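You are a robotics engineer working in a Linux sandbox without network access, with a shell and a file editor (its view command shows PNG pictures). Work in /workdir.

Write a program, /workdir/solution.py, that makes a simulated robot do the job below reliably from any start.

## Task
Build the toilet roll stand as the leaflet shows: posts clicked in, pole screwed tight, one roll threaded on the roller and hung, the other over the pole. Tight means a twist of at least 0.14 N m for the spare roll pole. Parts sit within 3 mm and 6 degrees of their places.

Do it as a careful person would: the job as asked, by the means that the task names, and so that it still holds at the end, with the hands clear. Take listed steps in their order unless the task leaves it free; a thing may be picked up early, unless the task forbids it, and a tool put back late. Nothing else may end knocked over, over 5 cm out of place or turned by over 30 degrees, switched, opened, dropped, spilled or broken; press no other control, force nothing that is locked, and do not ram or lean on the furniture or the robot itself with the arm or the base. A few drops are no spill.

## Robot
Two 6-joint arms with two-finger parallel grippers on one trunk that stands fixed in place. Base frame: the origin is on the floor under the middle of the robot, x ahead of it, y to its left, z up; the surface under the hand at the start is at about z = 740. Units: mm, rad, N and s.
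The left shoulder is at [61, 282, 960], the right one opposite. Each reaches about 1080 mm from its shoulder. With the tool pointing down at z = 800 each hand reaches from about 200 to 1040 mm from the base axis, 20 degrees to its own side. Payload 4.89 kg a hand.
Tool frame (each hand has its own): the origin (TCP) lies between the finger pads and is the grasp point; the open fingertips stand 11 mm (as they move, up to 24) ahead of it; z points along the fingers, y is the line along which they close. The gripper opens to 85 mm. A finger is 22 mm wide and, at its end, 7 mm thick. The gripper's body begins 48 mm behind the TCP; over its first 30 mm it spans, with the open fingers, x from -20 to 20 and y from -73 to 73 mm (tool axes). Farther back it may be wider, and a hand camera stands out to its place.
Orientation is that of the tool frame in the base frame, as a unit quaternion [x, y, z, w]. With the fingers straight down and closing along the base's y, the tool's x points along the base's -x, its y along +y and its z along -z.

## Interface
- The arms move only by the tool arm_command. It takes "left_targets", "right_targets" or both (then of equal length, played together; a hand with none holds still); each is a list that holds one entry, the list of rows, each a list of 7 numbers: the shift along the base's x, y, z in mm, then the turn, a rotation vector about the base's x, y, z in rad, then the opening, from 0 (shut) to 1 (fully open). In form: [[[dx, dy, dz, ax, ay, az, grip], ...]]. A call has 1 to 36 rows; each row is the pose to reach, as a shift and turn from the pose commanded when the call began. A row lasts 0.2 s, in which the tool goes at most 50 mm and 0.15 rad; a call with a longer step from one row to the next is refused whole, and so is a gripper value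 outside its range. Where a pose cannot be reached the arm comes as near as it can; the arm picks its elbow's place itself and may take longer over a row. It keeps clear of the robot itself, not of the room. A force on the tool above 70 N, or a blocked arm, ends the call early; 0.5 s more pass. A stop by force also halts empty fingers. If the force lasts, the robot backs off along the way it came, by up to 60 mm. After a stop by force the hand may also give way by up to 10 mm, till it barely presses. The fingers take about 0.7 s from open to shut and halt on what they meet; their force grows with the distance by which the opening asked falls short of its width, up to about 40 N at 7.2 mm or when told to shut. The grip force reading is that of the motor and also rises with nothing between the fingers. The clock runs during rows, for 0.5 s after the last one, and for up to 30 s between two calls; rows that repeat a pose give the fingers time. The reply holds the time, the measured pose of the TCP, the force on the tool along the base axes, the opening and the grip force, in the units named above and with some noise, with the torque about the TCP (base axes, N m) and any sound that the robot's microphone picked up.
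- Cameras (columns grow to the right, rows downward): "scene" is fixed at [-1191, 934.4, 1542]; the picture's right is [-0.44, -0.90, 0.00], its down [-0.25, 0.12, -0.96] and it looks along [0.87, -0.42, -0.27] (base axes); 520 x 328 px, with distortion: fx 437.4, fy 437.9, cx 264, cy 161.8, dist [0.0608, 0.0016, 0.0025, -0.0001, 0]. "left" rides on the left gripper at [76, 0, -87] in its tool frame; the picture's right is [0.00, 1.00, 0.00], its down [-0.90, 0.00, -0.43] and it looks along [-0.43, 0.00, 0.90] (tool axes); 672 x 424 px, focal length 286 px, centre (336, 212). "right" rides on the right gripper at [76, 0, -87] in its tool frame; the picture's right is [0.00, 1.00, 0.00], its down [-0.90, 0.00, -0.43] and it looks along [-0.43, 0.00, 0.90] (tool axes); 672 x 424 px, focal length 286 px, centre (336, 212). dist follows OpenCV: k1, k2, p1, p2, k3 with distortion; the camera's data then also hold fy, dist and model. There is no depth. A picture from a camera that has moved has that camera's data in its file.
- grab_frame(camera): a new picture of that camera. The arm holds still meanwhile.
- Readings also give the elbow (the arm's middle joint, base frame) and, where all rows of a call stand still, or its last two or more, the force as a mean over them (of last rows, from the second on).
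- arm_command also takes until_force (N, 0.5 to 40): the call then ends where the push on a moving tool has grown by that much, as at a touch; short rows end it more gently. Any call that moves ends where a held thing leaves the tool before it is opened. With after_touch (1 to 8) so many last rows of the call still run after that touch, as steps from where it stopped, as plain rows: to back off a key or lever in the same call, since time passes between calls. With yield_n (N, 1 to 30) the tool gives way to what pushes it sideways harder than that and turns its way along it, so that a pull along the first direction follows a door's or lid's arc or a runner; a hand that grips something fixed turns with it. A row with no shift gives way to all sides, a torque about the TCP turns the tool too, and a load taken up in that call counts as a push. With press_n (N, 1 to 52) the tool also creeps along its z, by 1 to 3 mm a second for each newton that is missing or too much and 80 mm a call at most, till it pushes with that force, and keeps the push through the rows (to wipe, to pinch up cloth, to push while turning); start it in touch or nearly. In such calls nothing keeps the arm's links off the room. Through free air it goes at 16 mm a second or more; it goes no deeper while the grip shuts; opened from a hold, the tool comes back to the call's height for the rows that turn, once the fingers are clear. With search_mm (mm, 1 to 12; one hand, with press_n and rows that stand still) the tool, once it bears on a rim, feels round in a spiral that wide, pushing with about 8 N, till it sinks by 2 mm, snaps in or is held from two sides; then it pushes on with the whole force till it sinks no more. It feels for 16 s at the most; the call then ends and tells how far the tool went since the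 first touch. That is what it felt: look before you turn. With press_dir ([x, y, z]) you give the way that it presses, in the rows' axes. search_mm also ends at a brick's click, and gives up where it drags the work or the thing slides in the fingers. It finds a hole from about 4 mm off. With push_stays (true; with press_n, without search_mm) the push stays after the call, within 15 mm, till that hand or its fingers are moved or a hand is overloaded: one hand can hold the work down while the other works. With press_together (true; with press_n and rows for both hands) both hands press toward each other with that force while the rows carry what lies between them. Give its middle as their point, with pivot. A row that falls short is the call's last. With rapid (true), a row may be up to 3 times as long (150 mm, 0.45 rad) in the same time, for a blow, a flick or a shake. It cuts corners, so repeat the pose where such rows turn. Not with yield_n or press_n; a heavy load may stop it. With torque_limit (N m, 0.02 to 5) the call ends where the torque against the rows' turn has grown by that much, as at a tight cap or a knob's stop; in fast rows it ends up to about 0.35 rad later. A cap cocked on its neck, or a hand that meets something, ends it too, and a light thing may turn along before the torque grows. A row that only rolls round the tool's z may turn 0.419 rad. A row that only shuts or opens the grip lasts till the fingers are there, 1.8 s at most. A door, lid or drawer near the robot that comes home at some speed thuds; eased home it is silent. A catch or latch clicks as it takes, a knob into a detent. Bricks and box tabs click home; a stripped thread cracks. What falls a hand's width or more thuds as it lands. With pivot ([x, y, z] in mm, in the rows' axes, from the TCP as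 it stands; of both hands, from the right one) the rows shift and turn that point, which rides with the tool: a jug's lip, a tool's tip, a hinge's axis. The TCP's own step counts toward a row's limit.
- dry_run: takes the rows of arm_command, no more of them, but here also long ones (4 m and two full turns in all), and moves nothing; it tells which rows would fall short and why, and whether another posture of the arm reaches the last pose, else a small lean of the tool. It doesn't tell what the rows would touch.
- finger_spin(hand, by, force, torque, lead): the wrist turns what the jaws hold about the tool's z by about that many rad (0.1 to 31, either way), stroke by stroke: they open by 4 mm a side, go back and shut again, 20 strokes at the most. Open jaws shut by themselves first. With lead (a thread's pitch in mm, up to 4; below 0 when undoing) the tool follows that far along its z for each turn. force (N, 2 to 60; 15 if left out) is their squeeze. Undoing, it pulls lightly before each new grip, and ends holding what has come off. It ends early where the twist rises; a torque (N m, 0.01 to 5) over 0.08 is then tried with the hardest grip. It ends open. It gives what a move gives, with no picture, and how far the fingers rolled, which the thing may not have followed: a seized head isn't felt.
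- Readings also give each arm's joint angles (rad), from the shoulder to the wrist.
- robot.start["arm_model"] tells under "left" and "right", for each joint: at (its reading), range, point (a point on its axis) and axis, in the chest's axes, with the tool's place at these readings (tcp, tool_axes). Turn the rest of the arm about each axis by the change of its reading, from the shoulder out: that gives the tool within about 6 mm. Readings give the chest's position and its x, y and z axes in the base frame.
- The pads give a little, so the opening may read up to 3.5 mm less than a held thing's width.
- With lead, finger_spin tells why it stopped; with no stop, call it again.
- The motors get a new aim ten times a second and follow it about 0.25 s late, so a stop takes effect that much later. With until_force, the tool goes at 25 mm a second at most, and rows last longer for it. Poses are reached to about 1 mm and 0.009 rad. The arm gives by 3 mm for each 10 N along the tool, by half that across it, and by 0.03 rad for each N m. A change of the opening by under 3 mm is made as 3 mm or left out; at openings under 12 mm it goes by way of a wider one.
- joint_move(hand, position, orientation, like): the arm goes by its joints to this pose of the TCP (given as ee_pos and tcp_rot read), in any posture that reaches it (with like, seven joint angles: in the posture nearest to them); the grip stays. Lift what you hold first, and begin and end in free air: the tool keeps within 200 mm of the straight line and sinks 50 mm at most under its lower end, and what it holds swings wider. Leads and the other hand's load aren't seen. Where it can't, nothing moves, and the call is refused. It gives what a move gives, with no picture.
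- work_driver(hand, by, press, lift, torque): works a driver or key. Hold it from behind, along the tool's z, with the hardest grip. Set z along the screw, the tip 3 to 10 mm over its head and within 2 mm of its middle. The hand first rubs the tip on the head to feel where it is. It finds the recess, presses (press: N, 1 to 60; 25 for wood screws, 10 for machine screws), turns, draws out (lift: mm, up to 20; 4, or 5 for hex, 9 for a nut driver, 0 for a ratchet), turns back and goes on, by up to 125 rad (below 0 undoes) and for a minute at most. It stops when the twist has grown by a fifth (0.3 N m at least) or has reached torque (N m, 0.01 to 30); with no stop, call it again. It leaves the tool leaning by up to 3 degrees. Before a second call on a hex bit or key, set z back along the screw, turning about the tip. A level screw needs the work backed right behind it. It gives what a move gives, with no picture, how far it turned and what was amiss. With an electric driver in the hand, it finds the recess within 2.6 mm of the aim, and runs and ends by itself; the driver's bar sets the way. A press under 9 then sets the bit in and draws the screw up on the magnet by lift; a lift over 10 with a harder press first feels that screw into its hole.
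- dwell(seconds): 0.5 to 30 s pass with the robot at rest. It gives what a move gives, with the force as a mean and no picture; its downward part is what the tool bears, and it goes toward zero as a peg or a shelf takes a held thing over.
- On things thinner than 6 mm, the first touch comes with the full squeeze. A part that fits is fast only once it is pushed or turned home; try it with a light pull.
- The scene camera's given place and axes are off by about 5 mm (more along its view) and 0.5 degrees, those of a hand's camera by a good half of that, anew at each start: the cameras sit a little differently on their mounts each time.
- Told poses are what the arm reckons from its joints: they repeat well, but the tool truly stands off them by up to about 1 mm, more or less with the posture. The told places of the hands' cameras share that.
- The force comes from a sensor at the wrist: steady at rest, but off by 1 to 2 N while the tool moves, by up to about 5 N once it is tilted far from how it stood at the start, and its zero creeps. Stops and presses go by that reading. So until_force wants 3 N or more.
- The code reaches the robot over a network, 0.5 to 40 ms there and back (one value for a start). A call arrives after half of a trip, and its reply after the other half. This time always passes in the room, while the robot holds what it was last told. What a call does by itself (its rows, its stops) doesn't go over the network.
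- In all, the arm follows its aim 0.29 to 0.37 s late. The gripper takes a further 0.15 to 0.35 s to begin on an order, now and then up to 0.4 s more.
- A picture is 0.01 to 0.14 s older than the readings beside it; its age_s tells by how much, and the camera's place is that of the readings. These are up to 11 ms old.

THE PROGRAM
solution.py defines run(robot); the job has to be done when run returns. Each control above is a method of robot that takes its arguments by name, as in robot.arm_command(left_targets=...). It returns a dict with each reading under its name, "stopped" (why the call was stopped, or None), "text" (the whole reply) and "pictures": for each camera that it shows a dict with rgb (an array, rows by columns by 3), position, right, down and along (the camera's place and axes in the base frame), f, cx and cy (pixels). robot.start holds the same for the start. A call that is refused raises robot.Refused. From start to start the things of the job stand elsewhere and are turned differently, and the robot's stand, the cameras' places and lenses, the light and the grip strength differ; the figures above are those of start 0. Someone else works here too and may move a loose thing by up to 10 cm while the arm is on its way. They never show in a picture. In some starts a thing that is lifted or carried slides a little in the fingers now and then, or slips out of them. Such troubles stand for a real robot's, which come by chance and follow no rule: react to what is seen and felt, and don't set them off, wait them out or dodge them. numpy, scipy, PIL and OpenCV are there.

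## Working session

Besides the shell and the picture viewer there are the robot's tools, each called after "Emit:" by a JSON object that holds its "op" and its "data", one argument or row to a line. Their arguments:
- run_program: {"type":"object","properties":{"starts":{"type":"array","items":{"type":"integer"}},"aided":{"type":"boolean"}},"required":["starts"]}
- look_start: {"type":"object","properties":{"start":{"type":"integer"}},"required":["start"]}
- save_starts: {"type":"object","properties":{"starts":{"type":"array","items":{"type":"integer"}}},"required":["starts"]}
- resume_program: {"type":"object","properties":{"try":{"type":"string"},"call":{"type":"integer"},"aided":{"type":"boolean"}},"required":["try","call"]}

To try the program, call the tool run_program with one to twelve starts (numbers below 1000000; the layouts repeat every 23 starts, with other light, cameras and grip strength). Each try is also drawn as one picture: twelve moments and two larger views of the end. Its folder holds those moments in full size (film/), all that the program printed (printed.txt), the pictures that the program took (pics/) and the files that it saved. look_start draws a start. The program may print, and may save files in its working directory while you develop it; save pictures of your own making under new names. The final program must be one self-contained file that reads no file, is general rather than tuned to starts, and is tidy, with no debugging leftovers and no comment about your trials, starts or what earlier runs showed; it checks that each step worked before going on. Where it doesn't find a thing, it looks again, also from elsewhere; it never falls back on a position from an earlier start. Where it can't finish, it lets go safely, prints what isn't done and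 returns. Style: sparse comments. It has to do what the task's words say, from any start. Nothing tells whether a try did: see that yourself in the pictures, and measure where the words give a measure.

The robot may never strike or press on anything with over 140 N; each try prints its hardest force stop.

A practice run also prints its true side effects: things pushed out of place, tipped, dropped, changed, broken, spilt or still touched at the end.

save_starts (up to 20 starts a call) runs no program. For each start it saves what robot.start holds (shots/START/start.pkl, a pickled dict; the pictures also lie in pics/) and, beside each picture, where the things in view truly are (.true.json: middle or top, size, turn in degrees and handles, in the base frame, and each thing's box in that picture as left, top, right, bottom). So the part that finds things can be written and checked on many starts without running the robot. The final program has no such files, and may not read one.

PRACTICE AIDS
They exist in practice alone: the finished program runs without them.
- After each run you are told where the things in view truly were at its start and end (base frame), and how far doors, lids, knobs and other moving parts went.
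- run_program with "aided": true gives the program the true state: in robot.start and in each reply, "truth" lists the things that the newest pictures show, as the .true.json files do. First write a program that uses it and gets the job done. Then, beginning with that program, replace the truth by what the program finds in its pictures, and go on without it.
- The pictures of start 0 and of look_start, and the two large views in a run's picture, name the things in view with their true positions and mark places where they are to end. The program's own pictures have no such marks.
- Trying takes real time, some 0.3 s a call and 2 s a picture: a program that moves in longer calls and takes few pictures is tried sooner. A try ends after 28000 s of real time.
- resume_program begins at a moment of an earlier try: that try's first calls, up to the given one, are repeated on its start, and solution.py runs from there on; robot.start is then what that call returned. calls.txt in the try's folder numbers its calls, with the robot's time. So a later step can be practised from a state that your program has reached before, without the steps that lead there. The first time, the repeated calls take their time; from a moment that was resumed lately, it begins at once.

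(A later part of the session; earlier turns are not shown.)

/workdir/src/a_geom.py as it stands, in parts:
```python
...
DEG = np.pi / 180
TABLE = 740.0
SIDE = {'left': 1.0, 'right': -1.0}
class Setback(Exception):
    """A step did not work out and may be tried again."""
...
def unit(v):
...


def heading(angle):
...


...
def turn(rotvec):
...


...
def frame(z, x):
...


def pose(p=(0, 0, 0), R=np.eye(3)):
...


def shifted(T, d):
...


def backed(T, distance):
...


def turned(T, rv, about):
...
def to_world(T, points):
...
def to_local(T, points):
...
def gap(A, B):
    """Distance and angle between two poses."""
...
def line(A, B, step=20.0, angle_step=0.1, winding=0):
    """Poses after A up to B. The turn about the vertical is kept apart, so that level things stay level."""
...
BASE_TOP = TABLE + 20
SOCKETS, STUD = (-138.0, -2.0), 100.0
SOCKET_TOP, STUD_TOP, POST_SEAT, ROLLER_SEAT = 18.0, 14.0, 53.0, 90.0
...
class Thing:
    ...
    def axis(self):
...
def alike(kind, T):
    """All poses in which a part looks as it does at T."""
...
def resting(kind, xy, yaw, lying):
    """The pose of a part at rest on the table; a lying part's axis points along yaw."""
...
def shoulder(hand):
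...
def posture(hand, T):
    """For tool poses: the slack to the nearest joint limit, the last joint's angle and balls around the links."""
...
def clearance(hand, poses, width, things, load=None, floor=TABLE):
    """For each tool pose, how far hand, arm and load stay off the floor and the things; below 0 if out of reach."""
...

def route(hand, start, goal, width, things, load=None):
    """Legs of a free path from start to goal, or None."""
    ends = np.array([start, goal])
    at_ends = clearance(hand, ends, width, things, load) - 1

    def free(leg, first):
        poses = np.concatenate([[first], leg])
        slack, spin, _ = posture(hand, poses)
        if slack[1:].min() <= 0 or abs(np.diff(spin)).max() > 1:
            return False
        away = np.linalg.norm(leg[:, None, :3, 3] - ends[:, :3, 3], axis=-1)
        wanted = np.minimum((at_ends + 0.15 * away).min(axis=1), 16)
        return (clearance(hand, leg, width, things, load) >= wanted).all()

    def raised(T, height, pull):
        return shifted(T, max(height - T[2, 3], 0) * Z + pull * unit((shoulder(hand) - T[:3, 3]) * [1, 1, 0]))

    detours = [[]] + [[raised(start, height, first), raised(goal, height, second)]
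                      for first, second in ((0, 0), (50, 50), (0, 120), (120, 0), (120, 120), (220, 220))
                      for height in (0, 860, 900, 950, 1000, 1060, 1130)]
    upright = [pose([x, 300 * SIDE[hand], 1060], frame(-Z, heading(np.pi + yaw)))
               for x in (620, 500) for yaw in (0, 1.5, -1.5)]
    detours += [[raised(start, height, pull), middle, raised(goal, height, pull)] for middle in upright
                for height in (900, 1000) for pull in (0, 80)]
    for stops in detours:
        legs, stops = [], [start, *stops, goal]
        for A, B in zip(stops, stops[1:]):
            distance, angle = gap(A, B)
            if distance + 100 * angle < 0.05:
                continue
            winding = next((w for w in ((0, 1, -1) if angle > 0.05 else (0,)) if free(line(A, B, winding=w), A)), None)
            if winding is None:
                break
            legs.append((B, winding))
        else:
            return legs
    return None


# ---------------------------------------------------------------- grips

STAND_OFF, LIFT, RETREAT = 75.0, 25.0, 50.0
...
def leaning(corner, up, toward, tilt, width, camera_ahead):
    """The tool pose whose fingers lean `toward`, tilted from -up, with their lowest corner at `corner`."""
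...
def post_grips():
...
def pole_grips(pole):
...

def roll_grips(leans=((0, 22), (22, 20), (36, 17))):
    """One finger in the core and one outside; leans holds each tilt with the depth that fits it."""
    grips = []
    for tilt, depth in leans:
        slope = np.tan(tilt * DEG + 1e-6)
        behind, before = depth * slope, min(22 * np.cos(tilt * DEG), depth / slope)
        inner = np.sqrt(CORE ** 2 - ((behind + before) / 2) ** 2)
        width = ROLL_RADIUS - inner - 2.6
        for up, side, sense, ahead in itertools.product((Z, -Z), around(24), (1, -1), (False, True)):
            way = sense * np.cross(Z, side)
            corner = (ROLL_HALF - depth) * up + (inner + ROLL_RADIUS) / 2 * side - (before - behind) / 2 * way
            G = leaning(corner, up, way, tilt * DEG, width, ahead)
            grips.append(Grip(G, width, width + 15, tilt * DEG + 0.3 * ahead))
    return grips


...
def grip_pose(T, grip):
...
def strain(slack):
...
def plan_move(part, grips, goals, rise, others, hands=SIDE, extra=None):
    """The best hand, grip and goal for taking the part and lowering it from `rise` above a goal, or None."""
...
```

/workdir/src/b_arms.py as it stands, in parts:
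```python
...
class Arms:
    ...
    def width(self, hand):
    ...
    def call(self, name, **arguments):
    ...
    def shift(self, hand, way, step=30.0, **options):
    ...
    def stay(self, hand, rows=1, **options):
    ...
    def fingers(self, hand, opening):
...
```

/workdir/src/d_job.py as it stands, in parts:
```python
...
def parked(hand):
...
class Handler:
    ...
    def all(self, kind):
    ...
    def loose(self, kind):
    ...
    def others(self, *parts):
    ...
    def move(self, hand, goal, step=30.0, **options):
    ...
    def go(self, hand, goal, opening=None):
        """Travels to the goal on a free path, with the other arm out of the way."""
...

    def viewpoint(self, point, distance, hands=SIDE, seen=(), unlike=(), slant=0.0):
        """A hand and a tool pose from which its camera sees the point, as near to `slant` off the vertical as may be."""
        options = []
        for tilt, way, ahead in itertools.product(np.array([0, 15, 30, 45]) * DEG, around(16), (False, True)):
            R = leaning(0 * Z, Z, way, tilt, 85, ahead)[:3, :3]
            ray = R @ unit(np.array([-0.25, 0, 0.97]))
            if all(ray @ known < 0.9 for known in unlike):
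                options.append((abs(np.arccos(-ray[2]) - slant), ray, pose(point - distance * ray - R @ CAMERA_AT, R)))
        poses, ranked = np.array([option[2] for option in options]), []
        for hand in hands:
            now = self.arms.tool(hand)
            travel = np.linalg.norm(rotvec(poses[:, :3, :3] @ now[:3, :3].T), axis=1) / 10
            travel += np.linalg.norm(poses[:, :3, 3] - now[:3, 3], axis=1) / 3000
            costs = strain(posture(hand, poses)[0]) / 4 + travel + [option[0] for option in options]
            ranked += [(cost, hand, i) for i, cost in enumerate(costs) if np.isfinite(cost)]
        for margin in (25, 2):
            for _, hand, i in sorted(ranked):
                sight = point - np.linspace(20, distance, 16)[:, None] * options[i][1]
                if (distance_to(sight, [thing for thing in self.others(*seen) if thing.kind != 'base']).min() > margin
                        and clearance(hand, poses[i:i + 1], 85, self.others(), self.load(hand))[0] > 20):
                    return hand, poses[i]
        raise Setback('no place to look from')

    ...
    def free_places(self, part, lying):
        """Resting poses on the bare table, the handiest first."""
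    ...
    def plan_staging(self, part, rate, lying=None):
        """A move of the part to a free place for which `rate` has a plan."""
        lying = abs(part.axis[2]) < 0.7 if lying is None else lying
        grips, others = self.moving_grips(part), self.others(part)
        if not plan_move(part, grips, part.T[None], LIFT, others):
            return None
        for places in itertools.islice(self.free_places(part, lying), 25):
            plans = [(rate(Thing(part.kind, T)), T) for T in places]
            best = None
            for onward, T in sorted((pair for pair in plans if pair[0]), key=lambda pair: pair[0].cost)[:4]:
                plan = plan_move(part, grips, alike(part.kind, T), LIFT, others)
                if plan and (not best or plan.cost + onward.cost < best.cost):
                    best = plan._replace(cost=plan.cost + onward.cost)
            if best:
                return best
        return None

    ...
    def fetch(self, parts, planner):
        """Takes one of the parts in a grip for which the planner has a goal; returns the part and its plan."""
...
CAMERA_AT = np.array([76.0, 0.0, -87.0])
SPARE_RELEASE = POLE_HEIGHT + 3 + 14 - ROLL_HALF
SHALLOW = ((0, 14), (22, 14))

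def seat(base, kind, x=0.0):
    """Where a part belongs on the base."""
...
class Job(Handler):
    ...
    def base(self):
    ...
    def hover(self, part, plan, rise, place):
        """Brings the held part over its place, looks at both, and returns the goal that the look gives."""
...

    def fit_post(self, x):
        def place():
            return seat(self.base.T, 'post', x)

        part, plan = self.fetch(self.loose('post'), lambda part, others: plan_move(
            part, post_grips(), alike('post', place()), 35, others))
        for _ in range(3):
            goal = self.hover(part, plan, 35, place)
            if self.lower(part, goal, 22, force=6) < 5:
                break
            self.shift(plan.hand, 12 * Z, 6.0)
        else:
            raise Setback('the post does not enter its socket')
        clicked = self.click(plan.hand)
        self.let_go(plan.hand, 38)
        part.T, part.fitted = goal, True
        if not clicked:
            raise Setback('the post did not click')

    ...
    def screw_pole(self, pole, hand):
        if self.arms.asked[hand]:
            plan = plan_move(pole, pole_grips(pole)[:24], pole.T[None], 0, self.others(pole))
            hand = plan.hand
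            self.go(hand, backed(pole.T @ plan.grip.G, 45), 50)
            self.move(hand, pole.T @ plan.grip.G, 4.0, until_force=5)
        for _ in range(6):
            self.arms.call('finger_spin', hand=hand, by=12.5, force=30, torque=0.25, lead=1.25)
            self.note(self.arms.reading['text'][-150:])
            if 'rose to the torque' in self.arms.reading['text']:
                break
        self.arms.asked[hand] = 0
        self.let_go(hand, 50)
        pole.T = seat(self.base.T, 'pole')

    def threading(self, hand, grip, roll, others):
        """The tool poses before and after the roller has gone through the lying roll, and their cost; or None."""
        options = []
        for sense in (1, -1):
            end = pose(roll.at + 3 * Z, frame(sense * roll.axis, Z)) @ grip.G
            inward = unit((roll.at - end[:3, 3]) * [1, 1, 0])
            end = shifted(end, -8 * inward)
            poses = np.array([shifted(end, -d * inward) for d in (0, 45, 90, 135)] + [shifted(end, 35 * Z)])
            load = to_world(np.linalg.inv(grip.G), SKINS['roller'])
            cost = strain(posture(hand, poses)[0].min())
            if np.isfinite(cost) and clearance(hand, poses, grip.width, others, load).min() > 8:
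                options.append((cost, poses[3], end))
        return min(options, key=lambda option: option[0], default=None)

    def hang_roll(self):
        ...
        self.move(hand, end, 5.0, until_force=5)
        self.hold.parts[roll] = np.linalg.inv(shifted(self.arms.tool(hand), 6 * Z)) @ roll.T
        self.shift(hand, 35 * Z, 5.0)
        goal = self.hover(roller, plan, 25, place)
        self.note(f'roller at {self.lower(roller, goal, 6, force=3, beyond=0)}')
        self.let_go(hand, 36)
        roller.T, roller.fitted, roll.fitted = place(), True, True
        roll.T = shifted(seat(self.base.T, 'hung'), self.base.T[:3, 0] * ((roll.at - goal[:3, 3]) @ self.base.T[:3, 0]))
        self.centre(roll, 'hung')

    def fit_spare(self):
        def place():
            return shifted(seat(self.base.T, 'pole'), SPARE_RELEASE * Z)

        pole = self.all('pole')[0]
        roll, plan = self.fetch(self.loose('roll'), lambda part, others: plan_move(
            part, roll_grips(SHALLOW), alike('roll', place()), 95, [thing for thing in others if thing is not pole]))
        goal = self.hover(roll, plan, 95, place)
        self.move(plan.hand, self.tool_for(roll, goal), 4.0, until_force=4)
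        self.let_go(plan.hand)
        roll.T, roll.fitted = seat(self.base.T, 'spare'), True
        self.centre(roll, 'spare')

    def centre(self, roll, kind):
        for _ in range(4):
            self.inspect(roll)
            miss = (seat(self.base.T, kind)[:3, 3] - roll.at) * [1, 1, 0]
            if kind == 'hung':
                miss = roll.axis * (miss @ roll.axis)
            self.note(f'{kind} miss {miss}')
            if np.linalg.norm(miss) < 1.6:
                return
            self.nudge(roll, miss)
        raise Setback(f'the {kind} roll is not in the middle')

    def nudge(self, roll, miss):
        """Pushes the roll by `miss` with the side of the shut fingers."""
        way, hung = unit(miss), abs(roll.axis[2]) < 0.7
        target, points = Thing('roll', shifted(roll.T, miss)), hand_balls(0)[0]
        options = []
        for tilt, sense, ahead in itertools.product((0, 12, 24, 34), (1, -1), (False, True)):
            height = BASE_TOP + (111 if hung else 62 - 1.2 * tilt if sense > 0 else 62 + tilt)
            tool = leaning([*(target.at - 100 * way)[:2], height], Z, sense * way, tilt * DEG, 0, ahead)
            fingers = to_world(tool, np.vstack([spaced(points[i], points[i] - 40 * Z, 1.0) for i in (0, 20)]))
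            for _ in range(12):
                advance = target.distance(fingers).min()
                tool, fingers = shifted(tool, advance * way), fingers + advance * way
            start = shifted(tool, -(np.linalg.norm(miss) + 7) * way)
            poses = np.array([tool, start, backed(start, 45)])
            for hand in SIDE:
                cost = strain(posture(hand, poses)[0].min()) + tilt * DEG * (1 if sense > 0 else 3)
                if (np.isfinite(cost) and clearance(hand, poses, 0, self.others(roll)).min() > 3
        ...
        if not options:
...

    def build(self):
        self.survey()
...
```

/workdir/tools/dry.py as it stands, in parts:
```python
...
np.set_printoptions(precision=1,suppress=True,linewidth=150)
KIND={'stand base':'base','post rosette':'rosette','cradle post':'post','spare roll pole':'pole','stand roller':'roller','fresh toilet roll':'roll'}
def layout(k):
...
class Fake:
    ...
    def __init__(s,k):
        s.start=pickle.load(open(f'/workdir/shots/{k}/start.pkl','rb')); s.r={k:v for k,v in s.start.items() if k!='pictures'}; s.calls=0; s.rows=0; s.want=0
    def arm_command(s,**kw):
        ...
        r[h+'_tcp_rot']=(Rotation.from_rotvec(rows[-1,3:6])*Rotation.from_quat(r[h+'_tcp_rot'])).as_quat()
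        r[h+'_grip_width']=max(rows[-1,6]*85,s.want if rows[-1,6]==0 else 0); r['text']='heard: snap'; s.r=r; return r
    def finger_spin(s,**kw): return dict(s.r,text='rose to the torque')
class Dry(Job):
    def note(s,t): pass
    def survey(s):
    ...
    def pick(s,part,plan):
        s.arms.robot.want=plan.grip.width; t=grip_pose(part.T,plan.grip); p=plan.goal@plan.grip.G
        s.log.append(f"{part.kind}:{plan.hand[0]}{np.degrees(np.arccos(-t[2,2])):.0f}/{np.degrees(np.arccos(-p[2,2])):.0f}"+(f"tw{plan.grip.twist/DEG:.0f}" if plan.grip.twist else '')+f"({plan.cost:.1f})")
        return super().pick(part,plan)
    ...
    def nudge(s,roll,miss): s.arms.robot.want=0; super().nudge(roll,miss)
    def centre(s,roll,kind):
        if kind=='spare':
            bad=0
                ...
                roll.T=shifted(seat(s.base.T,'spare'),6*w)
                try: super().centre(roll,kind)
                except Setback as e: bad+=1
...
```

```bash
cd /workdir; wc -l src/*; python3 - <<'EOF'
s=open('src/a_geom.py').read()
a=s.index("def route("); b=s.index("# ---------------------------------------------------------------- grips")
s=s[:a]+'''def route(hand, start, goal, width, things, load=None):
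    """A free path as a list of (pose, winding), or None. It keeps a wide berth except close to its ends."""
    ends = np.array([start, goal])
    at_ends = clearance(hand, ends, width, things, load) - 1

    def link(A, B):
        for winding in (0, 1, -1) if gap(A, B)[1] > 0.05 else (0,):
            leg = line(A, B, winding=winding)
            slack, spin, _ = posture(hand, np.concatenate([[A], leg]))
            if slack[1:].min() > 0 and abs(np.diff(spin)).max() < 1:
                away = np.linalg.norm(leg[:, None, :3, 3] - ends[:, :3, 3], axis=-1)
                wanted = np.minimum((at_ends + 0.12 * away).min(axis=1), 16)
                return winding if (clearance(hand, leg, width, things, load) >= wanted).all() else None
        return None

    def shortened(stops):
        legs, i = [], 0
        while i < len(stops) - 1:
            tried = ((j, link(stops[i], stops[j])) for j in range(len(stops) - 1, i, -1))
            i, winding = next((pair for pair in tried if pair[1] is not None), (0, None))
            if winding is None:
                return None
            legs.append((stops[i], winding))
        return legs

    for height in (0, 860, 900, 950, 1000, 1060, 1130):
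        legs = shortened([start] + [shifted(T, (height - T[2, 3]) * Z) for T in ends if T[2, 3] < height] + [goal])
        if legs:
            return legs
    chance, trees = np.random.default_rng(1), ([[start]], [[goal]])
    for attempt in range(1500):
        side = attempt % 2
        branch = trees[side][int(len(trees[side]) * chance.random() ** 2)]
        tip = branch[-1]
        way = chance.normal(0, 60, 3) + 50 * Z + 40 * unit(shoulder(hand) - tip[:3, 3])
        node = shifted(turned(tip, chance.choice([0, 1]) * chance.normal(0, 0.7) * Z, tip[:3, 3]), way)
        if link(tip, node) is not None:
            trees[side].append(branch + [node])
            for other in trees[1 - side][-3:] + trees[1 - side][:1]:
                if link(node, other[-1]) is not None:
                    legs = shortened((branch + [node] + other[::-1])[::1 - 2 * side])
                    if legs:
                        return legs
    return None


'''+s[b:]
open('src/a_geom.py','w').write(s)
EOF
sed -i 's/np.arccos(-t\[2,2\])/np.arccos(min(1,-t[2,2]))/; s/np.arccos(-p\[2,2\])/np.arccos(min(1,-p[2,2]))/' tools/dry.py
(timeout 550 python3 tools/dry.py 0 1 2 3 4 5 6 7 8 9 10 11 > /tmp/o1 2>&1 &  timeout 550 python3 tools/dry.py 12 13 14 15 16 17 18 19 20 21 22 > /tmp/o2 2>&1; wait); cat /tmp/o1 /tmp/o2
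```

```text
  441 src/a_geom.py
   55 src/b_arms.py
  504 src/d_job.py
 1000 total
0 FAIL no way to take the post 2s calls 73 rows 449 rosette:l38/38(0.7) rosette:l0/0(0.0) post:l44/52(0.9) pole:l0/0(1.0)>[694. 154.]
1 ok 5s calls 226 rows 1542 rosette:l25/25(0.4) rosette:l38/38(0.8) post:l51/45(0.9) post:l0/0(0.4)>[733. 293.] post:l51/45(0.4) pole:l32/32(1.6) roll:r36/54(0.9)>[ 824. -306.] roller:r12/12(0.2) roll:r0/0(0.2)
2 ok 5s calls 245 rows 1734 rosette:r25/25(0.4) pole:l32/32(1.6)>[784. 314.] rosette:l38/38(2.1) post:l51/45(1.3) post:l0/0(2.2)>[733. 173.] post:r44/52(2.2) pole:l32/32(1.7) roll:l36/54(0.7)>[704. 174.] roller:r12/12(0.5) roll:r0/0(0.0)
3 ok 5s calls 208 rows 1538 rosette:l38/38(0.7) rosette:l38/38(1.1) post:l51/45(1.3) post:l44/52(2.0) pole:l0/0(0.2) roll:r36/54(0.9)>[ 764. -486.] roller:r12/12(1.2) roll:r22/22(0.4)
4 ok 6s calls 258 rows 1787 rosette:l0/0(0.0) rosette:l0/0(0.0) post:l0/0(0.3)>[733. 323.] post:l51/45(0.3) roll:r22/22(0.4)>[ 794. -456.] post:l25/25tw-30(4.9)>[733. 323.] post:r51/45(1.7) pole:l32/32(1.6) roll:r36/54(0.9)>[ 794. -486.] roller:r12/12(0.2) roll:r0/0(0.0)
5 FAIL no way to take the post 3s calls 69 rows 470 rosette:l38/38(0.7) rosette:l25/25(2.6) post:l51/45(0.4) pole:l0/0(0.2)>[754. 194.]
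6 ok 6s calls 229 rows 1567 DRAG 23 [-1.   0.1 -0. ] rosette:l25/25(0.4) rosette:l38/38(0.7) post:l59/37(2.9) post:l0/0(0.9)>[673.  13.] post:r51/45(0.9) pole:r45/45(1.8) roll:r36/54(0.9)>[704. -76.] roller:r12/12(1.5) roll:r22/22(0.4)
7 FAIL no way to take the post 2s calls 77 rows 527 DRAG 28 [-1. -0. -0.] rosette:l0/0(0.0) rosette:l0/0(0.1) post:r51/45(0.8) pole:l0/0(1.0)>[754. 184.]
8 ok 6s calls 239 rows 1677 rosette:l0/0(0.0) rosette:l25/25(0.4) post:l0/0(0.1)>[733. 413.] post:l51/45(0.1) post:l0/0tw-15(4.3)>[733. 293.] post:r51/45(1.7) pole:l0/0(1.3) roll:r36/54(0.9)>[ 794. -486.] roller:r12/12(0.2) roll:r22/22(0.4)
9 ok 5s calls 213 rows 1431 rosette:l25/25(0.4) rosette:r38/38(0.8) post:l51/45(0.5) post:l44/52(2.6) pole:r32/32(1.6) roll:r36/54(0.7)>[ 884. -596.] roller:r12/12(0.2) roll:r22/22(0.4)
10 ok 4s calls 197 rows 1428 rosette:l0/0(0.0) rosette:l0/0(0.4) post:l51/45(0.7) post:r44/52(1.0) pole:l0/0(0.5) roll:r36/54(0.8)>[ 704. -536.] roller:r12/12(1.9) roll:r22/22(0.4)
11 ok 7s calls 251 rows 1661 rosette:l0/0(0.0) rosette:l0/0(0.1) post:l0/0(0.4)>[733. 203.] post:l51/45(0.4) pole:l32/32(1.6)>[784. 314.] post:l25/25(2.8)>[703. 203.] post:r44/52(1.4) pole:l0/0(0.6) roll:r36/54(0.8)>[ 824. -396.] roller:r12/12(0.8) roll:r0/0(0.0)
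Traceback (most recent call last):
  File "/workdir/tools/dry.py", line 63, in <module>
    try: j.build(); res='ok'
         ~~~~~~~^^
  File "sol", line 1003, in build
  File "sol", line 870, in fit_pole
  File "sol", line 875, in screw_pole
AttributeError: 'NoneType' object has no attribute 'hand'
```

```bash
cd /workdir; python3 - <<'EOF'
s=open('src/d_job.py').read()
s=s.replace("""        if not plan_move(part, grips, part.T[None], LIFT, others):
            return None
        for places in itertools.islice(self.free_places(part, lying), 25):""","""        for places in itertools.islice(self.free_places(part, lying), 20):""")
s=s.replace("""            plan = plan_move(pole, pole_grips(pole)[:24], pole.T[None], 0, self.others(pole))
            hand = plan.hand
            self.go(hand, backed(pole.T @ plan.grip.G, 45), 50)
            self.move(hand, pole.T @ plan.grip.G, 4.0, until_force=5)
""","""            hand = min(SIDE, key=lambda hand: np.linalg.norm(pole.at - shoulder(hand)))
            tool = pose(pole.at + BALL_GRIP * Z, frame(-Z, shoulder(hand) - pole.at))
            self.go(hand, backed(tool, 40), 60)
            self.move(hand, tool, 4.0, until_force=5)
""")
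s=s.replace("SHALLOW = ","BALL_GRIP = 147.0\nSHALLOW = ")
open('src/d_job.py','w').write(s)
EOF
cat > tools/dryall.sh <<'EOF'
cd /workdir; (timeout 550 python3 tools/dry.py 0 1 2 3 4 5 6 7 8 9 10 11 > /tmp/o1 2>&1 &  timeout 550 python3 tools/dry.py 12 13 14 15 16 17 18 19 20 21 22 > /tmp/o2 2>&1; wait); cat /tmp/o1 /tmp/o2
EOF
export OMP_NUM_THREADS=1; bash tools/dryall.sh
```

```text
0 ok 5s calls 229 rows 1707 rosette:l38/38(0.7) rosette:l0/0(0.0) post:l44/52(0.9) post:l25/25tw15(2.6)>[793. 433.] post:l51/45(0.2) pole:l0/0(1.0) roll:r36/54(0.8)>[ 824. -406.] roller:r12/12(0.2) roll:r0/0(0.0)
1 ok 5s calls 226 rows 1531 rosette:l25/25(0.4) rosette:l38/38(0.8) post:l51/45(0.9) post:l0/0(0.4)>[733. 293.] post:l51/45(0.4) pole:l32/32(1.6) roll:r36/54(0.9)>[ 824. -306.] roller:r12/12(0.2) roll:r0/0(0.2)
2 ok 12s calls 244 rows 1714 rosette:r25/25(0.4) pole:l32/32(1.6)>[784. 314.] rosette:l38/38(2.1) post:l51/45(1.3) post:l0/0(2.2)>[733. 173.] post:r44/52(2.2) pole:l32/32(1.7) roll:l36/54(0.7)>[704. 174.] roller:r12/12(0.5) roll:r0/0(0.0)
3 ok 5s calls 208 rows 1538 rosette:l38/38(0.7) rosette:l38/38(1.1) post:l51/45(1.3) post:l44/52(2.0) pole:l0/0(0.2) roll:r36/54(0.9)>[ 764. -486.] roller:r12/12(1.2) roll:r22/22(0.4)
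4 ok 6s calls 241 rows 1654 rosette:l0/0(0.0) rosette:l0/0(0.0) post:l0/0(0.3)>[733. 323.] post:l51/45(0.3) post:l25/25tw-30(4.9)>[733. 323.] post:r51/45(1.7) pole:l32/32(1.6) roll:r36/54(0.7)>[ 824. -336.] roller:r12/12(0.2) roll:r22/22(0.4)
5 ok 7s calls 224 rows 1622 rosette:l38/38(0.7) rosette:l25/25(2.6) post:l51/45(0.4) post:l52/52tw30(4.2)>[793. 533.] post:l51/45(0.2) pole:l0/0(0.2) roll:r36/54(0.8)>[ 824. -246.] roller:r12/12(0.6) roll:r0/0(0.0)
6 ok 6s calls 229 rows 1560 DRAG 23 [-1.   0.1 -0. ] rosette:l25/25(0.4) rosette:l38/38(0.7) post:l59/37(2.9) post:l0/0(0.9)>[673.  13.] post:r51/45(0.9) pole:r45/45(1.8) roll:r36/54(0.9)>[704. -76.] roller:r12/12(1.5) roll:r22/22(0.4)
7 ok 6s calls 234 rows 1581 DRAG 28 [-1. -0. -0.] rosette:l0/0(0.0) rosette:l0/0(0.1) post:r51/45(0.8) post:l40/40tw42(6.0)>[793. 433.] post:l51/45(1.2) pole:l32/32(1.6) roll:r36/54(0.9)>[ 794. -526.] roller:r12/12(0.2) roll:r22/22(0.4)
8 ok 7s calls 239 rows 1677 rosette:l0/0(0.0) rosette:l25/25(0.4) post:l0/0(0.1)>[733. 413.] post:l51/45(0.1) post:l0/0tw-15(4.3)>[733. 293.] post:r51/45(1.7) pole:l0/0(1.3) roll:r36/54(0.9)>[ 794. -486.] roller:r12/12(0.2) roll:r22/22(0.4)
9 ok 5s calls 213 rows 1442 rosette:l25/25(0.4) rosette:r38/38(0.8) post:l51/45(0.5) post:l44/52(2.6) pole:r32/32(1.6) roll:r36/54(0.7)>[ 884. -596.] roller:r12/12(0.2) roll:r22/22(0.4)
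10 ok 5s calls 197 rows 1428 rosette:l0/0(0.0) rosette:l0/0(0.4) post:l51/45(0.7) post:r44/52(1.0) pole:l0/0(0.5) roll:r36/54(0.8)>[ 704. -536.] roller:r12/12(1.9) roll:r22/22(0.4)
11 ok 7s calls 242 rows 1633 rosette:l0/0(0.0) rosette:l0/0(0.1) post:l0/0(0.4)>[733. 203.] post:l51/45(0.4) post:l25/25tw30(6.9)>[733. 203.] post:r51/45(1.6) pole:l32/32(1.6) roll:r36/54(0.8)>[ 824. -396.] roller:r12/12(0.8) roll:r0/0(0.0)
12 ok 5s calls 213 rows 1469 DRAG 43 [-1.   0.1 -0. ] rosette:l25/25(0.4) rosette:l0/0(0.3) post:r51/45(0.3) post:r51/45(1.6) pole:l45/45(1.8) roll:r36/54(0.9)>[ 794. -516.] roller:r12/12(0.2) roll:r22/22(0.4)
13 ok 6s calls 238 rows 1735 rosette:l25/25(0.4) rosette:l0/0(0.0) post:r25/25(0.9)>[733. 253.] post:l51/45(0.1) post:l52/52tw42(6.5)>[793. 433.] post:l51/45(0.7) pole:l0/0(1.0) roll:r36/54(0.8)>[ 884. -346.] roller:r12/12(0.2) roll:r22/22(0.4)
14 FAIL no way to take the roll 6s calls 153 rows 1161 rosette:l25/25(0.4) rosette:l38/38(0.7) post:r51/45(1.3) post:l0/0(1.5)>[773. 313.] post:r59/37(1.5) pole:l45/45(2.5) roll:r36/54(0.7)>[ 804. -586.] roller:r12/12(1.1)
15 ok 6s calls 240 rows 1663 DRAG 33 [-1. -0. -0.] rosette:l0/0(0.0) rosette:l25/25(0.4) post:l44/52(1.1) post:l0/0(0.8)>[733. 163.] post:l51/45(0.8) pole:l32/32(1.6) roll:r36/54(0.9)>[ 854. -256.] roller:r12/12(0.2) roll:r22/22(0.4)
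16 ok 6s calls 234 rows 1696 rosette:l25/25(0.4) rosette:r0/0(0.0) post:l0/0(0.7)>[733. 193.] post:r51/45(0.7) post:l0/0(1.9)>[763. 373.] post:r51/45(1.9) pole:l32/32(1.6) roll:r36/54(0.8)>[ 794. -556.] roller:r12/12(0.2) roll:r0/0(0.0)
17 ok 9s calls 213 rows 1456 DRAG 98 [-1.  -0.2 -0. ] rosette:l0/0(0.0) rosette:l0/0(0.0) post:l51/45(0.6) post:l51/45(1.5) pole:l0/0(1.3) roll:r36/54(0.9)>[ 794. -426.] roller:r12/12(0.2) roll:r22/22(0.4)
18 ok 7s calls 237 rows 1671 rosette:l25/25(0.4) rosette:r25/25(0.4) post:l0/0(0.4)>[673. -17.] post:r51/45(0.4) post:l25/25(3.5)>[733. 133.] post:r51/45(1.0) pole:r45/45(1.8) roll:r36/54(0.9)>[704. -76.] roller:r12/12(1.0) roll:r0/0(0.4)
19 ok 6s calls 232 rows 1569 rosette:r25/25(0.4) rosette:l25/25(0.4) post:l0/0(0.6)>[763. 303.] post:r51/45(0.6) post:r40/40(2.1)>[733. 123.] post:l51/45(0.6) pole:l32/32(1.6) roll:r36/54(0.7)>[ 824. -386.] roller:r12/12(0.2) roll:r22/22(1.2)
20 ok 7s calls 233 rows 1650 rosette:l38/38(0.8) rosette:l25/25(0.4) post:l44/52(1.0) post:l52/52tw42(6.0)>[783. 303.] post:l51/45(0.4) pole:l32/32(1.6) roll:l36/54(0.9)>[754. 184.] roller:r12/12(0.2) roll:r0/0(0.0)
21 ok 16s calls 247 rows 1798 DRAG 48 [-0.9  0.3  0. ] rosette:r0/0(0.0) rosette:r0/0(0.1) post:l51/45(1.5) pole:l32/32(1.6)>[694.  44.] post:l25/25(1.5)>[733. 173.] post:r51/45(1.0) pole:r0/0(1.2) roll:r36/54(0.8)>[ 764. -636.] roller:r12/12(0.2) roll:r22/22(0.4)
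22 ok 7s calls 241 rows 1606 rosette:l0/0(0.0) rosette:l0/0(0.0) post:l0/0(0.2)>[733. 353.] post:l51/45(0.2) post:l25/25(1.5)>[733. 353.] post:l59/37(1.1) pole:l0/0(0.3) roll:r36/54(0.9)>[ 824. -276.] roller:r40/40tw15(3.4)>[ 756. -524.] roller:r12/12(0.2) roll:r0/0(0.0)
```

```bash
cd /workdir; python3 - <<'EOF'
s=open('src/d_job.py').read()
a=s.index("    def viewpoint("); b=s.index("        for margin in (25, 2):")
s=s[:a]+'''    def viewpoint(self, point, distance, hands=SIDE, seen=(), slant=0.0, spin=None):
        """A hand and a tool pose to see the point from, about `slant` off the vertical and with the wrist at `spin`."""
        turns = np.array([leaning(0 * Z, Z, way, tilt * DEG, 85, ahead)[:3, :3]
                          for tilt in (0, 15, 30, 45) for way in around(16) for ahead in (False, True)])
        rays = turns @ unit(np.array([-0.25, 0, 0.97]))
        poses = np.array([pose(point - distance * ray - R @ CAMERA_AT, R) for R, ray in zip(turns, rays)])
        ranked = []
        for hand in hands:
            now = self.arms.tool(hand)
            slack, spins, _ = posture(hand, poses)
            costs = strain(slack) / 4 + abs(np.arccos(-rays[:, 2]) - slant)
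            costs += abs(spins) / 8 if spin is None else abs(spins - spin)
            costs += np.linalg.norm(poses[:, :3, 3] - now[:3, 3], axis=1) / 2000
            ranked += [(cost, hand, i) for i, cost in enumerate(costs) if np.isfinite(cost)]
'''+s[b:]
s=s.replace("* options[i][1]\n","* rays[i]\n")
open('src/d_job.py','w').write(s)
s=open('src/a_geom.py').read()
s=s.replace("leans=((0, 22), (22, 20), (36, 17))","leans=((0, 22), (22, 20), (36, 17), (48, 13))")
s=s.replace("tilt * DEG + 0.3 * ahead))\n    return grips","tilt * DEG + 0.3 * ahead + 2 * (tilt > 40)))\n    return grips")
open('src/a_geom.py','w').write(s)
EOF
cat > src/dev_truth.py <<'EOF'


import pickle
np.set_printoptions(precision=1, suppress=True, linewidth=150)
KIND={'stand base':'base','post rosette':'rosette','cradle post':'post','spare roll pole':'pole','stand roller':'roller','fresh toilet roll':'roll'}
MID={'base':-1*Z,'rosette':8*Z,'pole':77*Z}
def middle(part): return to_world(part.T, MID.get(part.kind,0*Z)[None])[0]
def truth_pose(t, like=None):
    kind=KIND[t['name']]; c=np.array(t['centre'],float); yaw=t['yaw']*DEG
    if kind=='base': return pose([c[0],c[1],BASE_TOP],turn(yaw*Z))
    if kind=='pole' and t['tilt']<45: return pose(c-77*Z)
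    if kind=='rosette': return pose(c-8*Z)
    if kind=='roll':
        if abs(t['tilt']-90)>45: return pose(c)
        a=heading(yaw+np.pi/2)
        if like is not None and a@like[:3,2]<0: a=-a
        return pose(c,frame(a,Z))
    T=resting(kind,c[:2],yaw,True)
    if c[2]>752: T[2,3]=c[2]
    return T
class Dev(Job):
    count=0
    def note(s,t): print(f"{s.arms.reading['time_s']:6.1f}",t)
    def shot(s,hand,tag,part=None):
        s.arms.stay(hand)
        r=s.arms.robot.grab_frame(camera=hand); p=r['pictures'][hand]; s.truth=r.get('truth') or []
        s.count+=1
        pickle.dump(dict(p,tag=tag,hand=hand,truth=s.truth,tool=s.arms.tool(hand),width=s.arms.width(hand),things=[(t.kind,t.T,t.fitted) for t in s.things],
            part=s.things.index(part) if part else None,held=[s.things.index(t) for t in s.hold.parts] if s.hold else []),open(f'{s.count:03d}_{tag}_{part.kind if part else ""}.pkl','wb'))
    def true(s,part,truth=None):
        c=[t for t in (truth or s.truth) if KIND.get(t['name'])==part.kind]
        rivals=[p for p in s.all(part.kind) if p is not part]
        c=[t for t in c if not any(np.linalg.norm(middle(p)-t['centre'])<min(20,np.linalg.norm(middle(part)-t['centre'])) for p in rivals)]
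        return min(c,key=lambda t:np.linalg.norm(middle(part)-t['centre']),default=None)
    def update(s,part):
        t=s.true(part)
        if t is None: s.note(f'{part.kind} not in view'); return
        d=t['centre']-middle(part)
        if np.linalg.norm(d)>2: s.note(f'{part.kind} is off by {d}: {t["centre"]} {t["yaw"]} {t["tilt"]}')
        part.T=truth_pose(t,part.T) if not (part.kind=='roll' and abs(part.axis[2])>0.7 and abs(t['tilt']-90)>45) else pose(t['centre'],part.T[:3,:3])
        if part.kind in('rosette','pole') : pass
    def survey(s):
        found={}
        for hand,ys in (('left',(380,60)),('right',(-540,-220))):
            other='left' if hand=='right' else 'right'
            s.go(other,parked(other))
            for x,z,tilt,y in ((640,1060,5,ys[0]),(830,1040,20,ys[0]),(830,1040,20,ys[1]),(640,1060,5,ys[1])):
                s.go(hand,pose([x,y,z],turn(-tilt*DEG*Y)@frame(-Z,-X))); s.shot(hand,'survey')
                for t in s.truth:
                    if t['name'] in KIND and not any(k[0]==t['name'] and np.linalg.norm(np.subtract(k[1],t['centre']))<15 for k in found): found[t['name'],tuple(t['centre'])]=t
        s.things=[Thing(KIND[t['name']],truth_pose(t)) for t in found.values()]
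        print([(t.kind,t.at) for t in s.things])
        p=s.all('pole')[0].at; cy=p[1]-260; dx=p[0]-880
        s.things+=[Thing('rack',pose([p[0],p[1]+60,TABLE],turn(np.pi/2*Z))),Thing('rest',pose([655+dx,cy-280,TABLE],turn(np.pi/2*Z))),Thing('leaflet',pose([1070+dx,cy,TABLE]))]
        s.table=((570+dx,1200+dx),(cy-650,cy+650))
        for hand in ('right','left'):
            for spin,slant,dist in ((0,0.6,260),(1.7,0.2,300),(-1.7,0.2,300)):
                point=s.base.at+70*unit((shoulder(hand)-s.base.at)*[1,1,0])
                s.go(*s.viewpoint(point,dist,[hand],slant=slant,spin=spin)); s.shot(hand,'calib',s.base)
    def inspect(s,part):
        hand,T=s.viewpoint(middle(part),200+min(part.size,100),seen=(part,),slant=0.5 if part.kind=='pole' else 0)
        s.go(hand,T,85); s.shot(hand,'inspect',part); s.update(part)
    def confirm(s,part,hand):
        s.shot(hand,'confirm',part); old=part.T; s.update(part)
        if part.kind in('rosette','pole') and part.axis[2]>0.7: part.T=pose(part.at,old[:3,:3])
    def check_hover(s,part):
        s.shot(s.hold.hand,'hover',part); s.update(s.base); t=s.true(part)
        d=t['centre']-middle(part); s.note(f'hover {part.kind} off {d} yaw {t["yaw"]} tilt {t["tilt"]}')
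        s.hold.parts[part]=np.linalg.inv(s.arms.tool(s.hold.hand))@shifted(part.T,d)
    def track(s):
        if s.arms.reading['stopped'] and 'as much as was asked' not in s.arms.reading['stopped']: s.note('STOP '+s.arms.reading['stopped'])
        if 'reach' in s.arms.reading['text'] or 'heard' in s.arms.reading['text']: s.note([l for l in s.arms.reading['text'].split('\n') if 'reach' in l or 'heard' in l])
        super().track()
        if s.hold and s.arms.reading.get('truth'):
            for part in s.hold.parts:
                t=s.true(part,s.arms.reading['truth'])
                if t:
                    d=to_local(s.arms.tool(s.hold.hand),np.array([t['centre'],middle(part)])); d=d[0]-d[1]
                    if np.linalg.norm(d)>2: s.note(f'   in hand {part.kind} slid {d} yaw {t["yaw"]} tilt {t["tilt"]} w {s.arms.width(s.hold.hand)}')
    def pick(s,part,plan):
        t=grip_pose(part.T,plan.grip); p=plan.goal@plan.grip.G
        s.note(f"PICK {part.kind} {part.at} {plan.hand} tilt {np.degrees(np.arccos(min(1,-t[2,2]))):.0f}/{np.degrees(np.arccos(min(1,-p[2,2]))):.0f} tw {plan.grip.twist/DEG:.0f} -> {plan.goal[:3,3]}")
        r=super().pick(part,plan)
        if r: s.note(f'   width {s.hold.width} for {plan.grip.width:.1f}'); s.shot(plan.hand,'held',part)
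        return r
    def lower(s,part,*a,**k):
        r=super().lower(part,*a,**k); s.note(f'   lowered {part.kind} {r:.1f}'); return r
    def let_go(s,hand,opening=None):
        parts=list(s.hold.parts) if s.hold else []
        super().let_go(hand,opening); s.shot(hand,'released',parts[0] if parts else None)
        for part in parts:
            t=s.true(part); s.note(f'   released {part.kind} {t and (t["centre"],t["yaw"],t["tilt"])} model {middle(part)}')

def run(robot):
    job=Dev(robot)
    try: job.build(); print('DONE',job.arms.reading['time_s'])
    except Setback as e:
        print('FAILED',e); job.shot('left','fail'); job.shot('right','fail')
EOF
cat src/a_geom.py src/b_arms.py src/d_job.py src/dev_truth.py > solution.py; OMP_NUM_THREADS=1 python3 tools/dry.py 14
```

```text
14 ok 6s calls 240 rows 1796 rosette:l25/25(0.4) rosette:l38/38(0.7) post:r51/45(1.3) post:l0/0(1.5)>[773. 313.] post:r59/37(1.5) pole:l45/45(2.5) roll:r36/54(0.7)>[ 804. -586.] roller:r12/12(1.1) roll:r48/48(4.3)>[ 774. -556.] roll:r22/22(0.4)
```

Emit:
{"op": "run_program", "data": {
  "starts": [10,3],
  "aided": true
}}

```text
start 10: the program ran to its end; ended at 124 s after 89 calls; force stops 0; side effects: none; picture: runs/013_start10/film.png
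truly, at the start (base frame, mm): stand base middle [740.0, -40.0, 759.0], turned 70.0 degrees; post rosette middle [759.0, 465.0, 748.0], turned 36.0 degrees; post rosette middle [712.0, 205.0, 748.0], turned -54.0 degrees; stand roller middle [957.0, -264.0, 751.0], turned -85.0 degrees; fresh toilet roll middle [719.0, -489.0, 791.0], turned 167.0 degrees; fresh toilet roll middle [881.0, -448.0, 791.0], turned 58.0 degrees; cradle post middle [956.0, -46.0, 751.0], turned -119.0 degrees; cradle post middle [634.0, 259.0, 751.0], turned 81.0 degrees; spare roll pole middle [880.0, 210.0, 837.0], turned -90.0 degrees
truly, at the end (base frame, mm): stand base middle [740.0, -40.0, 759.0], turned 70.0 degrees; post rosette middle [740.0, -42.0, 768.0], turned 109.0 degrees; post rosette middle [798.0, 226.0, 748.0], turned -54.0 degrees; stand roller middle [957.0, -264.0, 751.0], turned -85.0 degrees; fresh toilet roll middle [719.0, -489.0, 791.0], turned 167.0 degrees; fresh toilet roll middle [881.0, -448.0, 791.0], turned 58.0 degrees; cradle post middle [956.0, -46.0, 751.0], turned -119.0 degrees; cradle post middle [634.0, 259.0, 751.0], turned 81.0 degrees; spare roll pole middle [880.0, 210.0, 837.0], turned -90.0 degrees
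[('base', array([740., -40., 760.])), ('rosette', array([759., 465., 740.])), ('rosette', array([712., 205., 740.])), ('roller', array([ 957. , -264. ,  751.5])), ('roll', array([ 719., -489.,  791.])), ('roll', array([ 881., -448.,  791.])), ('post', array([956. , -46. , 751.3])), ('post', array([634. , 259. , 751.3])), ('pole', array([880., 210., 760.]))]
  72.8 PICK rosette [759. 465. 740.] left tilt 0/0 tw 0 -> [739.3 -41.9 760. ]
  84.1    width 53.5 for 54.0
  91.8 hover rosette off [-0.7 -0.7 -0.6] yaw 110.0 tilt 0
  97.2    lowered rosette -0.2
 100.8    released rosette ([740.0, -42.0, 768.0], 109.0, 0) model [739.9 -41.5 767.8]
 106.2 PICK rosette [712. 205. 740.] left tilt 0/0 tw 0 -> [ 692.8 -169.7  760. ]
FAILED the fingers missed the rosette

start 3: the program ran to its end; ended at 219 s after 147 calls; force stops 0; side effects: none; picture: runs/013_start3/film.png
truly, at the start (base frame, mm): stand base middle [806.0, 28.0, 759.0], turned 141.0 degrees; post rosette middle [831.0, 464.0, 748.0], turned -129.0 degrees; post rosette middle [980.0, 256.0, 748.0], turned 57.0 degrees; stand roller middle [707.0, -281.0, 756.0], turned -30.0 degrees; fresh toilet roll middle [865.0, -251.0, 791.0], turned -12.0 degrees; fresh toilet roll middle [957.0, -444.0, 791.0], turned 128.0 degrees; cradle post middle [791.0, 283.0, 751.0], turned -80.0 degrees; cradle post middle [626.0, 315.0, 751.0], turned 160.0 degrees; spare roll pole middle [880.0, 260.0, 837.0], turned -90.0 degrees
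truly, at the end (base frame, mm): stand base middle [806.0, 28.0, 759.0], turned 141.0 degrees; post rosette middle [913.0, -59.0, 768.0], turned 176.0 degrees; post rosette middle [808.0, 27.0, 768.0], turned 18.0 degrees; stand roller middle [707.0, -281.0, 756.0], turned -30.0 degrees; fresh toilet roll middle [865.0, -251.0, 791.0], turned -12.0 degrees; fresh toilet roll middle [957.0, -444.0, 791.0], turned 128.0 degrees; cradle post middle [913.0, -60.0, 814.0], turned 140.0 degrees; cradle post middle [626.0, 315.0, 751.0], turned 160.0 degrees; spare roll pole middle [880.0, 260.0, 837.0], turned -90.0 degrees; leaflet middle [1148.0, 98.0, 873.0], turned -87.0 degrees
[('base', array([806.,  28., 760.])), ('rosette', array([831., 464., 740.])), ('rosette', array([980., 256., 740.])), ('roller', array([ 707., -281.,  756.])), ('roll', array([ 865., -251.,  791.])), ('roll', array([ 957., -444.,  791.])), ('post', array([791. , 283. , 751.3])), ('post', array([626. , 315. , 751.3])), ('pole', array([880., 260., 760.]))]
  76.5 PICK rosette [831. 464. 740.] left tilt 38/38 tw 0 -> [913.2 -58.8 760. ]
  89.5    width 53.3 for 54.0
 101.2 hover rosette off [-0.1  0.  -0.9] yaw 177.0 tilt 0
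 106.5    lowered rosette 0.2
 110.3    released rosette ([913.0, -59.0, 768.0], 176.0, 0) model [913.1 -59.  768.2]
 121.8 PICK rosette [980. 256. 740.] left tilt 38/38 tw 0 -> [807.6  26.7 760. ]
 142.9    width 52.5 for 54.0
 154.3 hover rosette off [ 0.2  0.3 -0.3] yaw 18.0 tilt 0
 159.6    lowered rosette 0.4
 163.4    released rosette ([807.0, 27.0, 768.0], 18.0, 0) model [807.4  26.7 768.4]
 172.3 PICK post [791.  283.  751.3] left tilt 51/45 tw 0 -> [913.2 -58.8 813. ]
 187.6    width 15.9 for 16.0
 194.5 hover post off [-0.3  0.1  0.4] yaw 140.0 tilt 0
 200.0    lowered post 1.1
 201.1 push 2.0 [-0.1  0.2 -0.1] [-0.7  0.2  2.5] 
 202.2 push 4.0 [-0.1  0.2 -0.3] [-1.   0.4  5.3] 
 203.2 push 6.0 [-0.2  0.2 -0.4] [-1.6  0.6  8.5] 
 204.3 push 8.0 [-0.2  0.2 -0.5] [-1.8  0.7 11.5] 
 205.4 push 10.0 [-0.1 -0.1 -0.7] [-2.2  0.7 14.6] 
 206.4 push 12.0 [ 0.  -0.2 -0.8] [-2.9  1.  17.4] 
 207.5 push 14.0 [ 0.  -0.2 -0.9] [-3.   1.6 20. ] 
 208.6 push 16.0 [-0.1 -0.1 -1. ] [-1.3  0.2 21.6] 
 209.6 push 18.0 [ 0.   0.  -1.9] [-1.5  0.1 23.6] 
 210.7    in hand post slid [-2.7 -0.2 -2.3] yaw 140.0 tilt 1 w 15.9
 210.7 push 20.0 [ 0.   0.  -4.2] [-0.4  0.  24.8] 
 211.8    in hand post slid [-4.1 -0.1 -3.6] yaw 140.0 tilt 1 w 15.9
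 211.8 push 22.0 [-0.1  0.  -6.1] [-0.6  0.  23.8] 
 212.8    in hand post slid [-5.7 -0.  -5.3] yaw 140.0 tilt 0 w 15.9
 212.8 push 24.0 [ 0.  -0.2 -8.4] [-1.  -0.4 23.4] 
 212.8    in hand post slid [-5.7 -0.  -5.3] yaw 140.0 tilt 0 w 15.9
 217.5    released post ([913.0, -60.0, 814.0], 140.0, 0) model [913.  -60.  806.2]
FAILED the post did not click
```

```bash
cd /workdir
python3 - <<'EOF'
s=open('src/d_job.py').read()
a=s.index("    def fit_post("); b=s.index("    def threading(")
s=s[:a]+'''    def set_post(self, x):
        def place():
            return seat(self.base.T, 'post', x)

        part, plan = self.fetch(self.loose('post'), lambda part, others: plan_move(
            part, post_grips(), alike('post', place()), 35, others))
        self.arms.heard = ''
        for _ in range(3):
            goal = self.hover(part, plan, 35, place)
            if self.lower(part, goal, 22, force=8) < 5:
                self.let_go(plan.hand, 38)
                part.T, part.fitted = goal, True
                return
            self.shift(plan.hand, 12 * Z, 6.0)
        raise Setback('the post does not enter its socket')

    def click_post(self, x):
        """Presses on both prongs with the fingertips till the snap is heard."""
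        if 'snap' in self.arms.heard:
            return
        top, options = shifted(seat(self.base.T, 'post', x), 51 * Z), []
        for tilt, sense, ahead in itertools.product(np.array([0, 15, 30, 42]) * DEG, (1, -1), (False, True)):
            way = sense * top[:3, 0]
            tool = leaning(top[:3, 3] - (0 if tilt else 11) * way, Z, way, tilt, 13, ahead)
            poses = np.array([shifted(tool, d * Z) for d in (5, 25)])
            for hand in SIDE:
                cost = strain(posture(hand, poses)[0].min()) + 2 * tilt + 0.3 * ahead
                if np.isfinite(cost) and clearance(hand, poses, 13, self.things).min() > 3:
                    options.append((cost, hand, tool))
        if not options:
            raise Setback('no way to press on the post')
        _, hand, tool = min(options, key=lambda option: option[0])
        self.go(hand, shifted(tool, 25 * Z), 13)
        self.move(hand, shifted(tool, -5 * Z), 2.0, until_force=5)
        self.note(f'touch {self.arms.tool(hand)[:3, 3] - tool[:3, 3]}')
        for force in (20, 30, 40, 52):
            self.arms.stay(hand, 8, press_n=force, press_dir=[0, 0, -1])
            self.note(f'press {force} {self.arms.tool(hand)[:3, 3] - tool[:3, 3]} {self.arms.force(hand)} {self.arms.heard}')
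            if 'snap' in self.arms.heard:
                break
        self.shift(hand, 45 * Z, 8.0)
        self.move(hand, shifted(tool, 25 * Z))
        if 'snap' not in self.arms.heard:
            raise Setback('the post did not click')

    def set_pole(self):
        def place():
            return seat(self.base.T, 'pole')

        part, plan = self.fetch(self.loose('pole'), lambda part, others: plan_move(
            part, pole_grips(part), alike('pole', place()), 30, others))
        goal = self.hover(part, plan, 30, place)
        self.note(f'pole at {self.lower(part, goal, STUD_TOP + 5)}')
        hand = plan.hand
        if self.arms.tool(hand)[2, 2] > -0.99:
            self.arms.fingers(hand, self.hold.width + 6)
            self.let_go(hand, 44)
        self.hold = None
        part.T, part.fitted = shifted(goal, 6 * Z), True

    def screw_pole(self):
        pole = self.all('pole')[0]
        hand = min(SIDE, key=lambda hand: np.linalg.norm(pole.at - self.arms.tool(hand)[:3, 3]))
        if self.arms.asked[hand]:
            hand = min(SIDE, key=lambda hand: np.linalg.norm(pole.at - shoulder(hand)))
            tool = pose(pole.at + BALL_GRIP * Z, frame(-Z, shoulder(hand) - pole.at))
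            self.go(hand, backed(tool, 40), 60)
            self.move(hand, tool, 4.0, until_force=5)
        for _ in range(6):
            self.arms.call('finger_spin', hand=hand, by=12.5, force=30, torque=0.25, lead=1.25)
            self.note(self.arms.reading['text'][-100:].replace('\\n', '|'))
            if 'rose to the torque' in self.arms.reading['text']:
                break
        self.arms.asked[hand] = 0
        self.let_go(hand, 50)
        pole.T = seat(self.base.T, 'pole')

'''+s[b:]
s=s.replace("""        self.centre(roll, 'hung')
""","")
s=s.replace("""        self.centre(roll, 'spare')
""","")
s=s.replace("""    def centre(self, roll, kind):
""","""    def centre(self, kind):
        roll = min(self.all('roll'), key=lambda roll: np.linalg.norm(roll.at - seat(self.base.T, kind)[:3, 3]))
""")
a=s.index("    def build(")
s=s[:a]+'''    def recover(self):
        if self.hold:
            part = next(iter(self.hold.parts))
            raise RuntimeError('holding')

    def build(self):
        self.survey()
        far_first = sorted(SOCKETS, key=lambda x: -seat(self.base.T, 'post', x)[0, 3])
        steps = [(self.bring_base_near,)] + [(self.fit_rosette, x) for x in far_first]
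        steps += [(step, x) for x in far_first for step in (self.set_post, self.click_post)]
        steps += [(self.set_pole,), (self.screw_pole,), (self.hang_roll,), (self.centre, 'hung'),
                  (self.fit_spare,), (self.centre, 'spare')]
        for step, *arguments in steps:
            for attempt in range(4):
                try:
                    step(*arguments)
                    break
                except Setback as why:
                    self.note(f'SETBACK {why}')
                    if attempt == 3:
                        raise
                    self.recover()
        for hand in SIDE:
            self.go(hand, parked(hand))
'''
open('src/d_job.py','w').write(s)
s=open('tools/dry.py').read()
s=s.replace("""    def centre(s,roll,kind):
""","""    def centre(s,kind):
        roll = min(s.all('roll'), key=lambda roll: np.linalg.norm(roll.at - seat(s.base.T, kind)[:3, 3]))
""").replace("super().centre(roll,kind)","super().centre(kind)")
s=s.replace("r['text']='heard: snap'","r['text']='heard: snap' if 'press_n' in kw else ''")
s=s.replace("def note(s,t): pass","def note(s,t):\n        if 'SETBACK' in t: s.log.append(t)")
s=s.replace("    def nudge(s","    def click_post(s,x): s.arms.robot.want=0; super().click_post(x)\n    def nudge(s")
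open('tools/dry.py','w').write(s)
s=open('src/dev_truth.py').read()
s=s.replace("except Setback as e:","except (Setback,RuntimeError) as e:")
s=s.replace("    if c[2]>752: T[2,3]=c[2]\n","    if c[2]>752: T[2,3]=c[2]\n    if kind=='pole': T=shifted(T,-77*T[:3,2])\n")
open('src/dev_truth.py','w').write(s)
EOF
cat src/a_geom.py src/b_arms.py src/d_job.py src/dev_truth.py > solution.py; OMP_NUM_THREADS=1 python3 tools/dry.py 14 20
```

```text
14 ok 5s calls 252 rows 1881 rosette:l25/25(0.4) rosette:l38/38(0.7) post:r51/45(1.3) post:l0/0(1.5)>[773. 313.] post:r59/37(1.5) pole:l45/45(2.5) roll:r36/54(0.7)>[ 804. -586.] roller:r12/12(1.1) roll:r48/48(4.3)>[ 774. -556.] roll:r22/22(0.4)
20 ok 6s calls 246 rows 1846 rosette:l38/38(0.8) rosette:l25/25(0.4) post:l44/52(1.0) post:l52/52tw42(6.0)>[783. 303.] post:l51/45(0.4) pole:l32/32(1.6) roll:l36/54(0.9)>[754. 184.] roller:r12/12(0.2) roll:r0/0(0.0)
```

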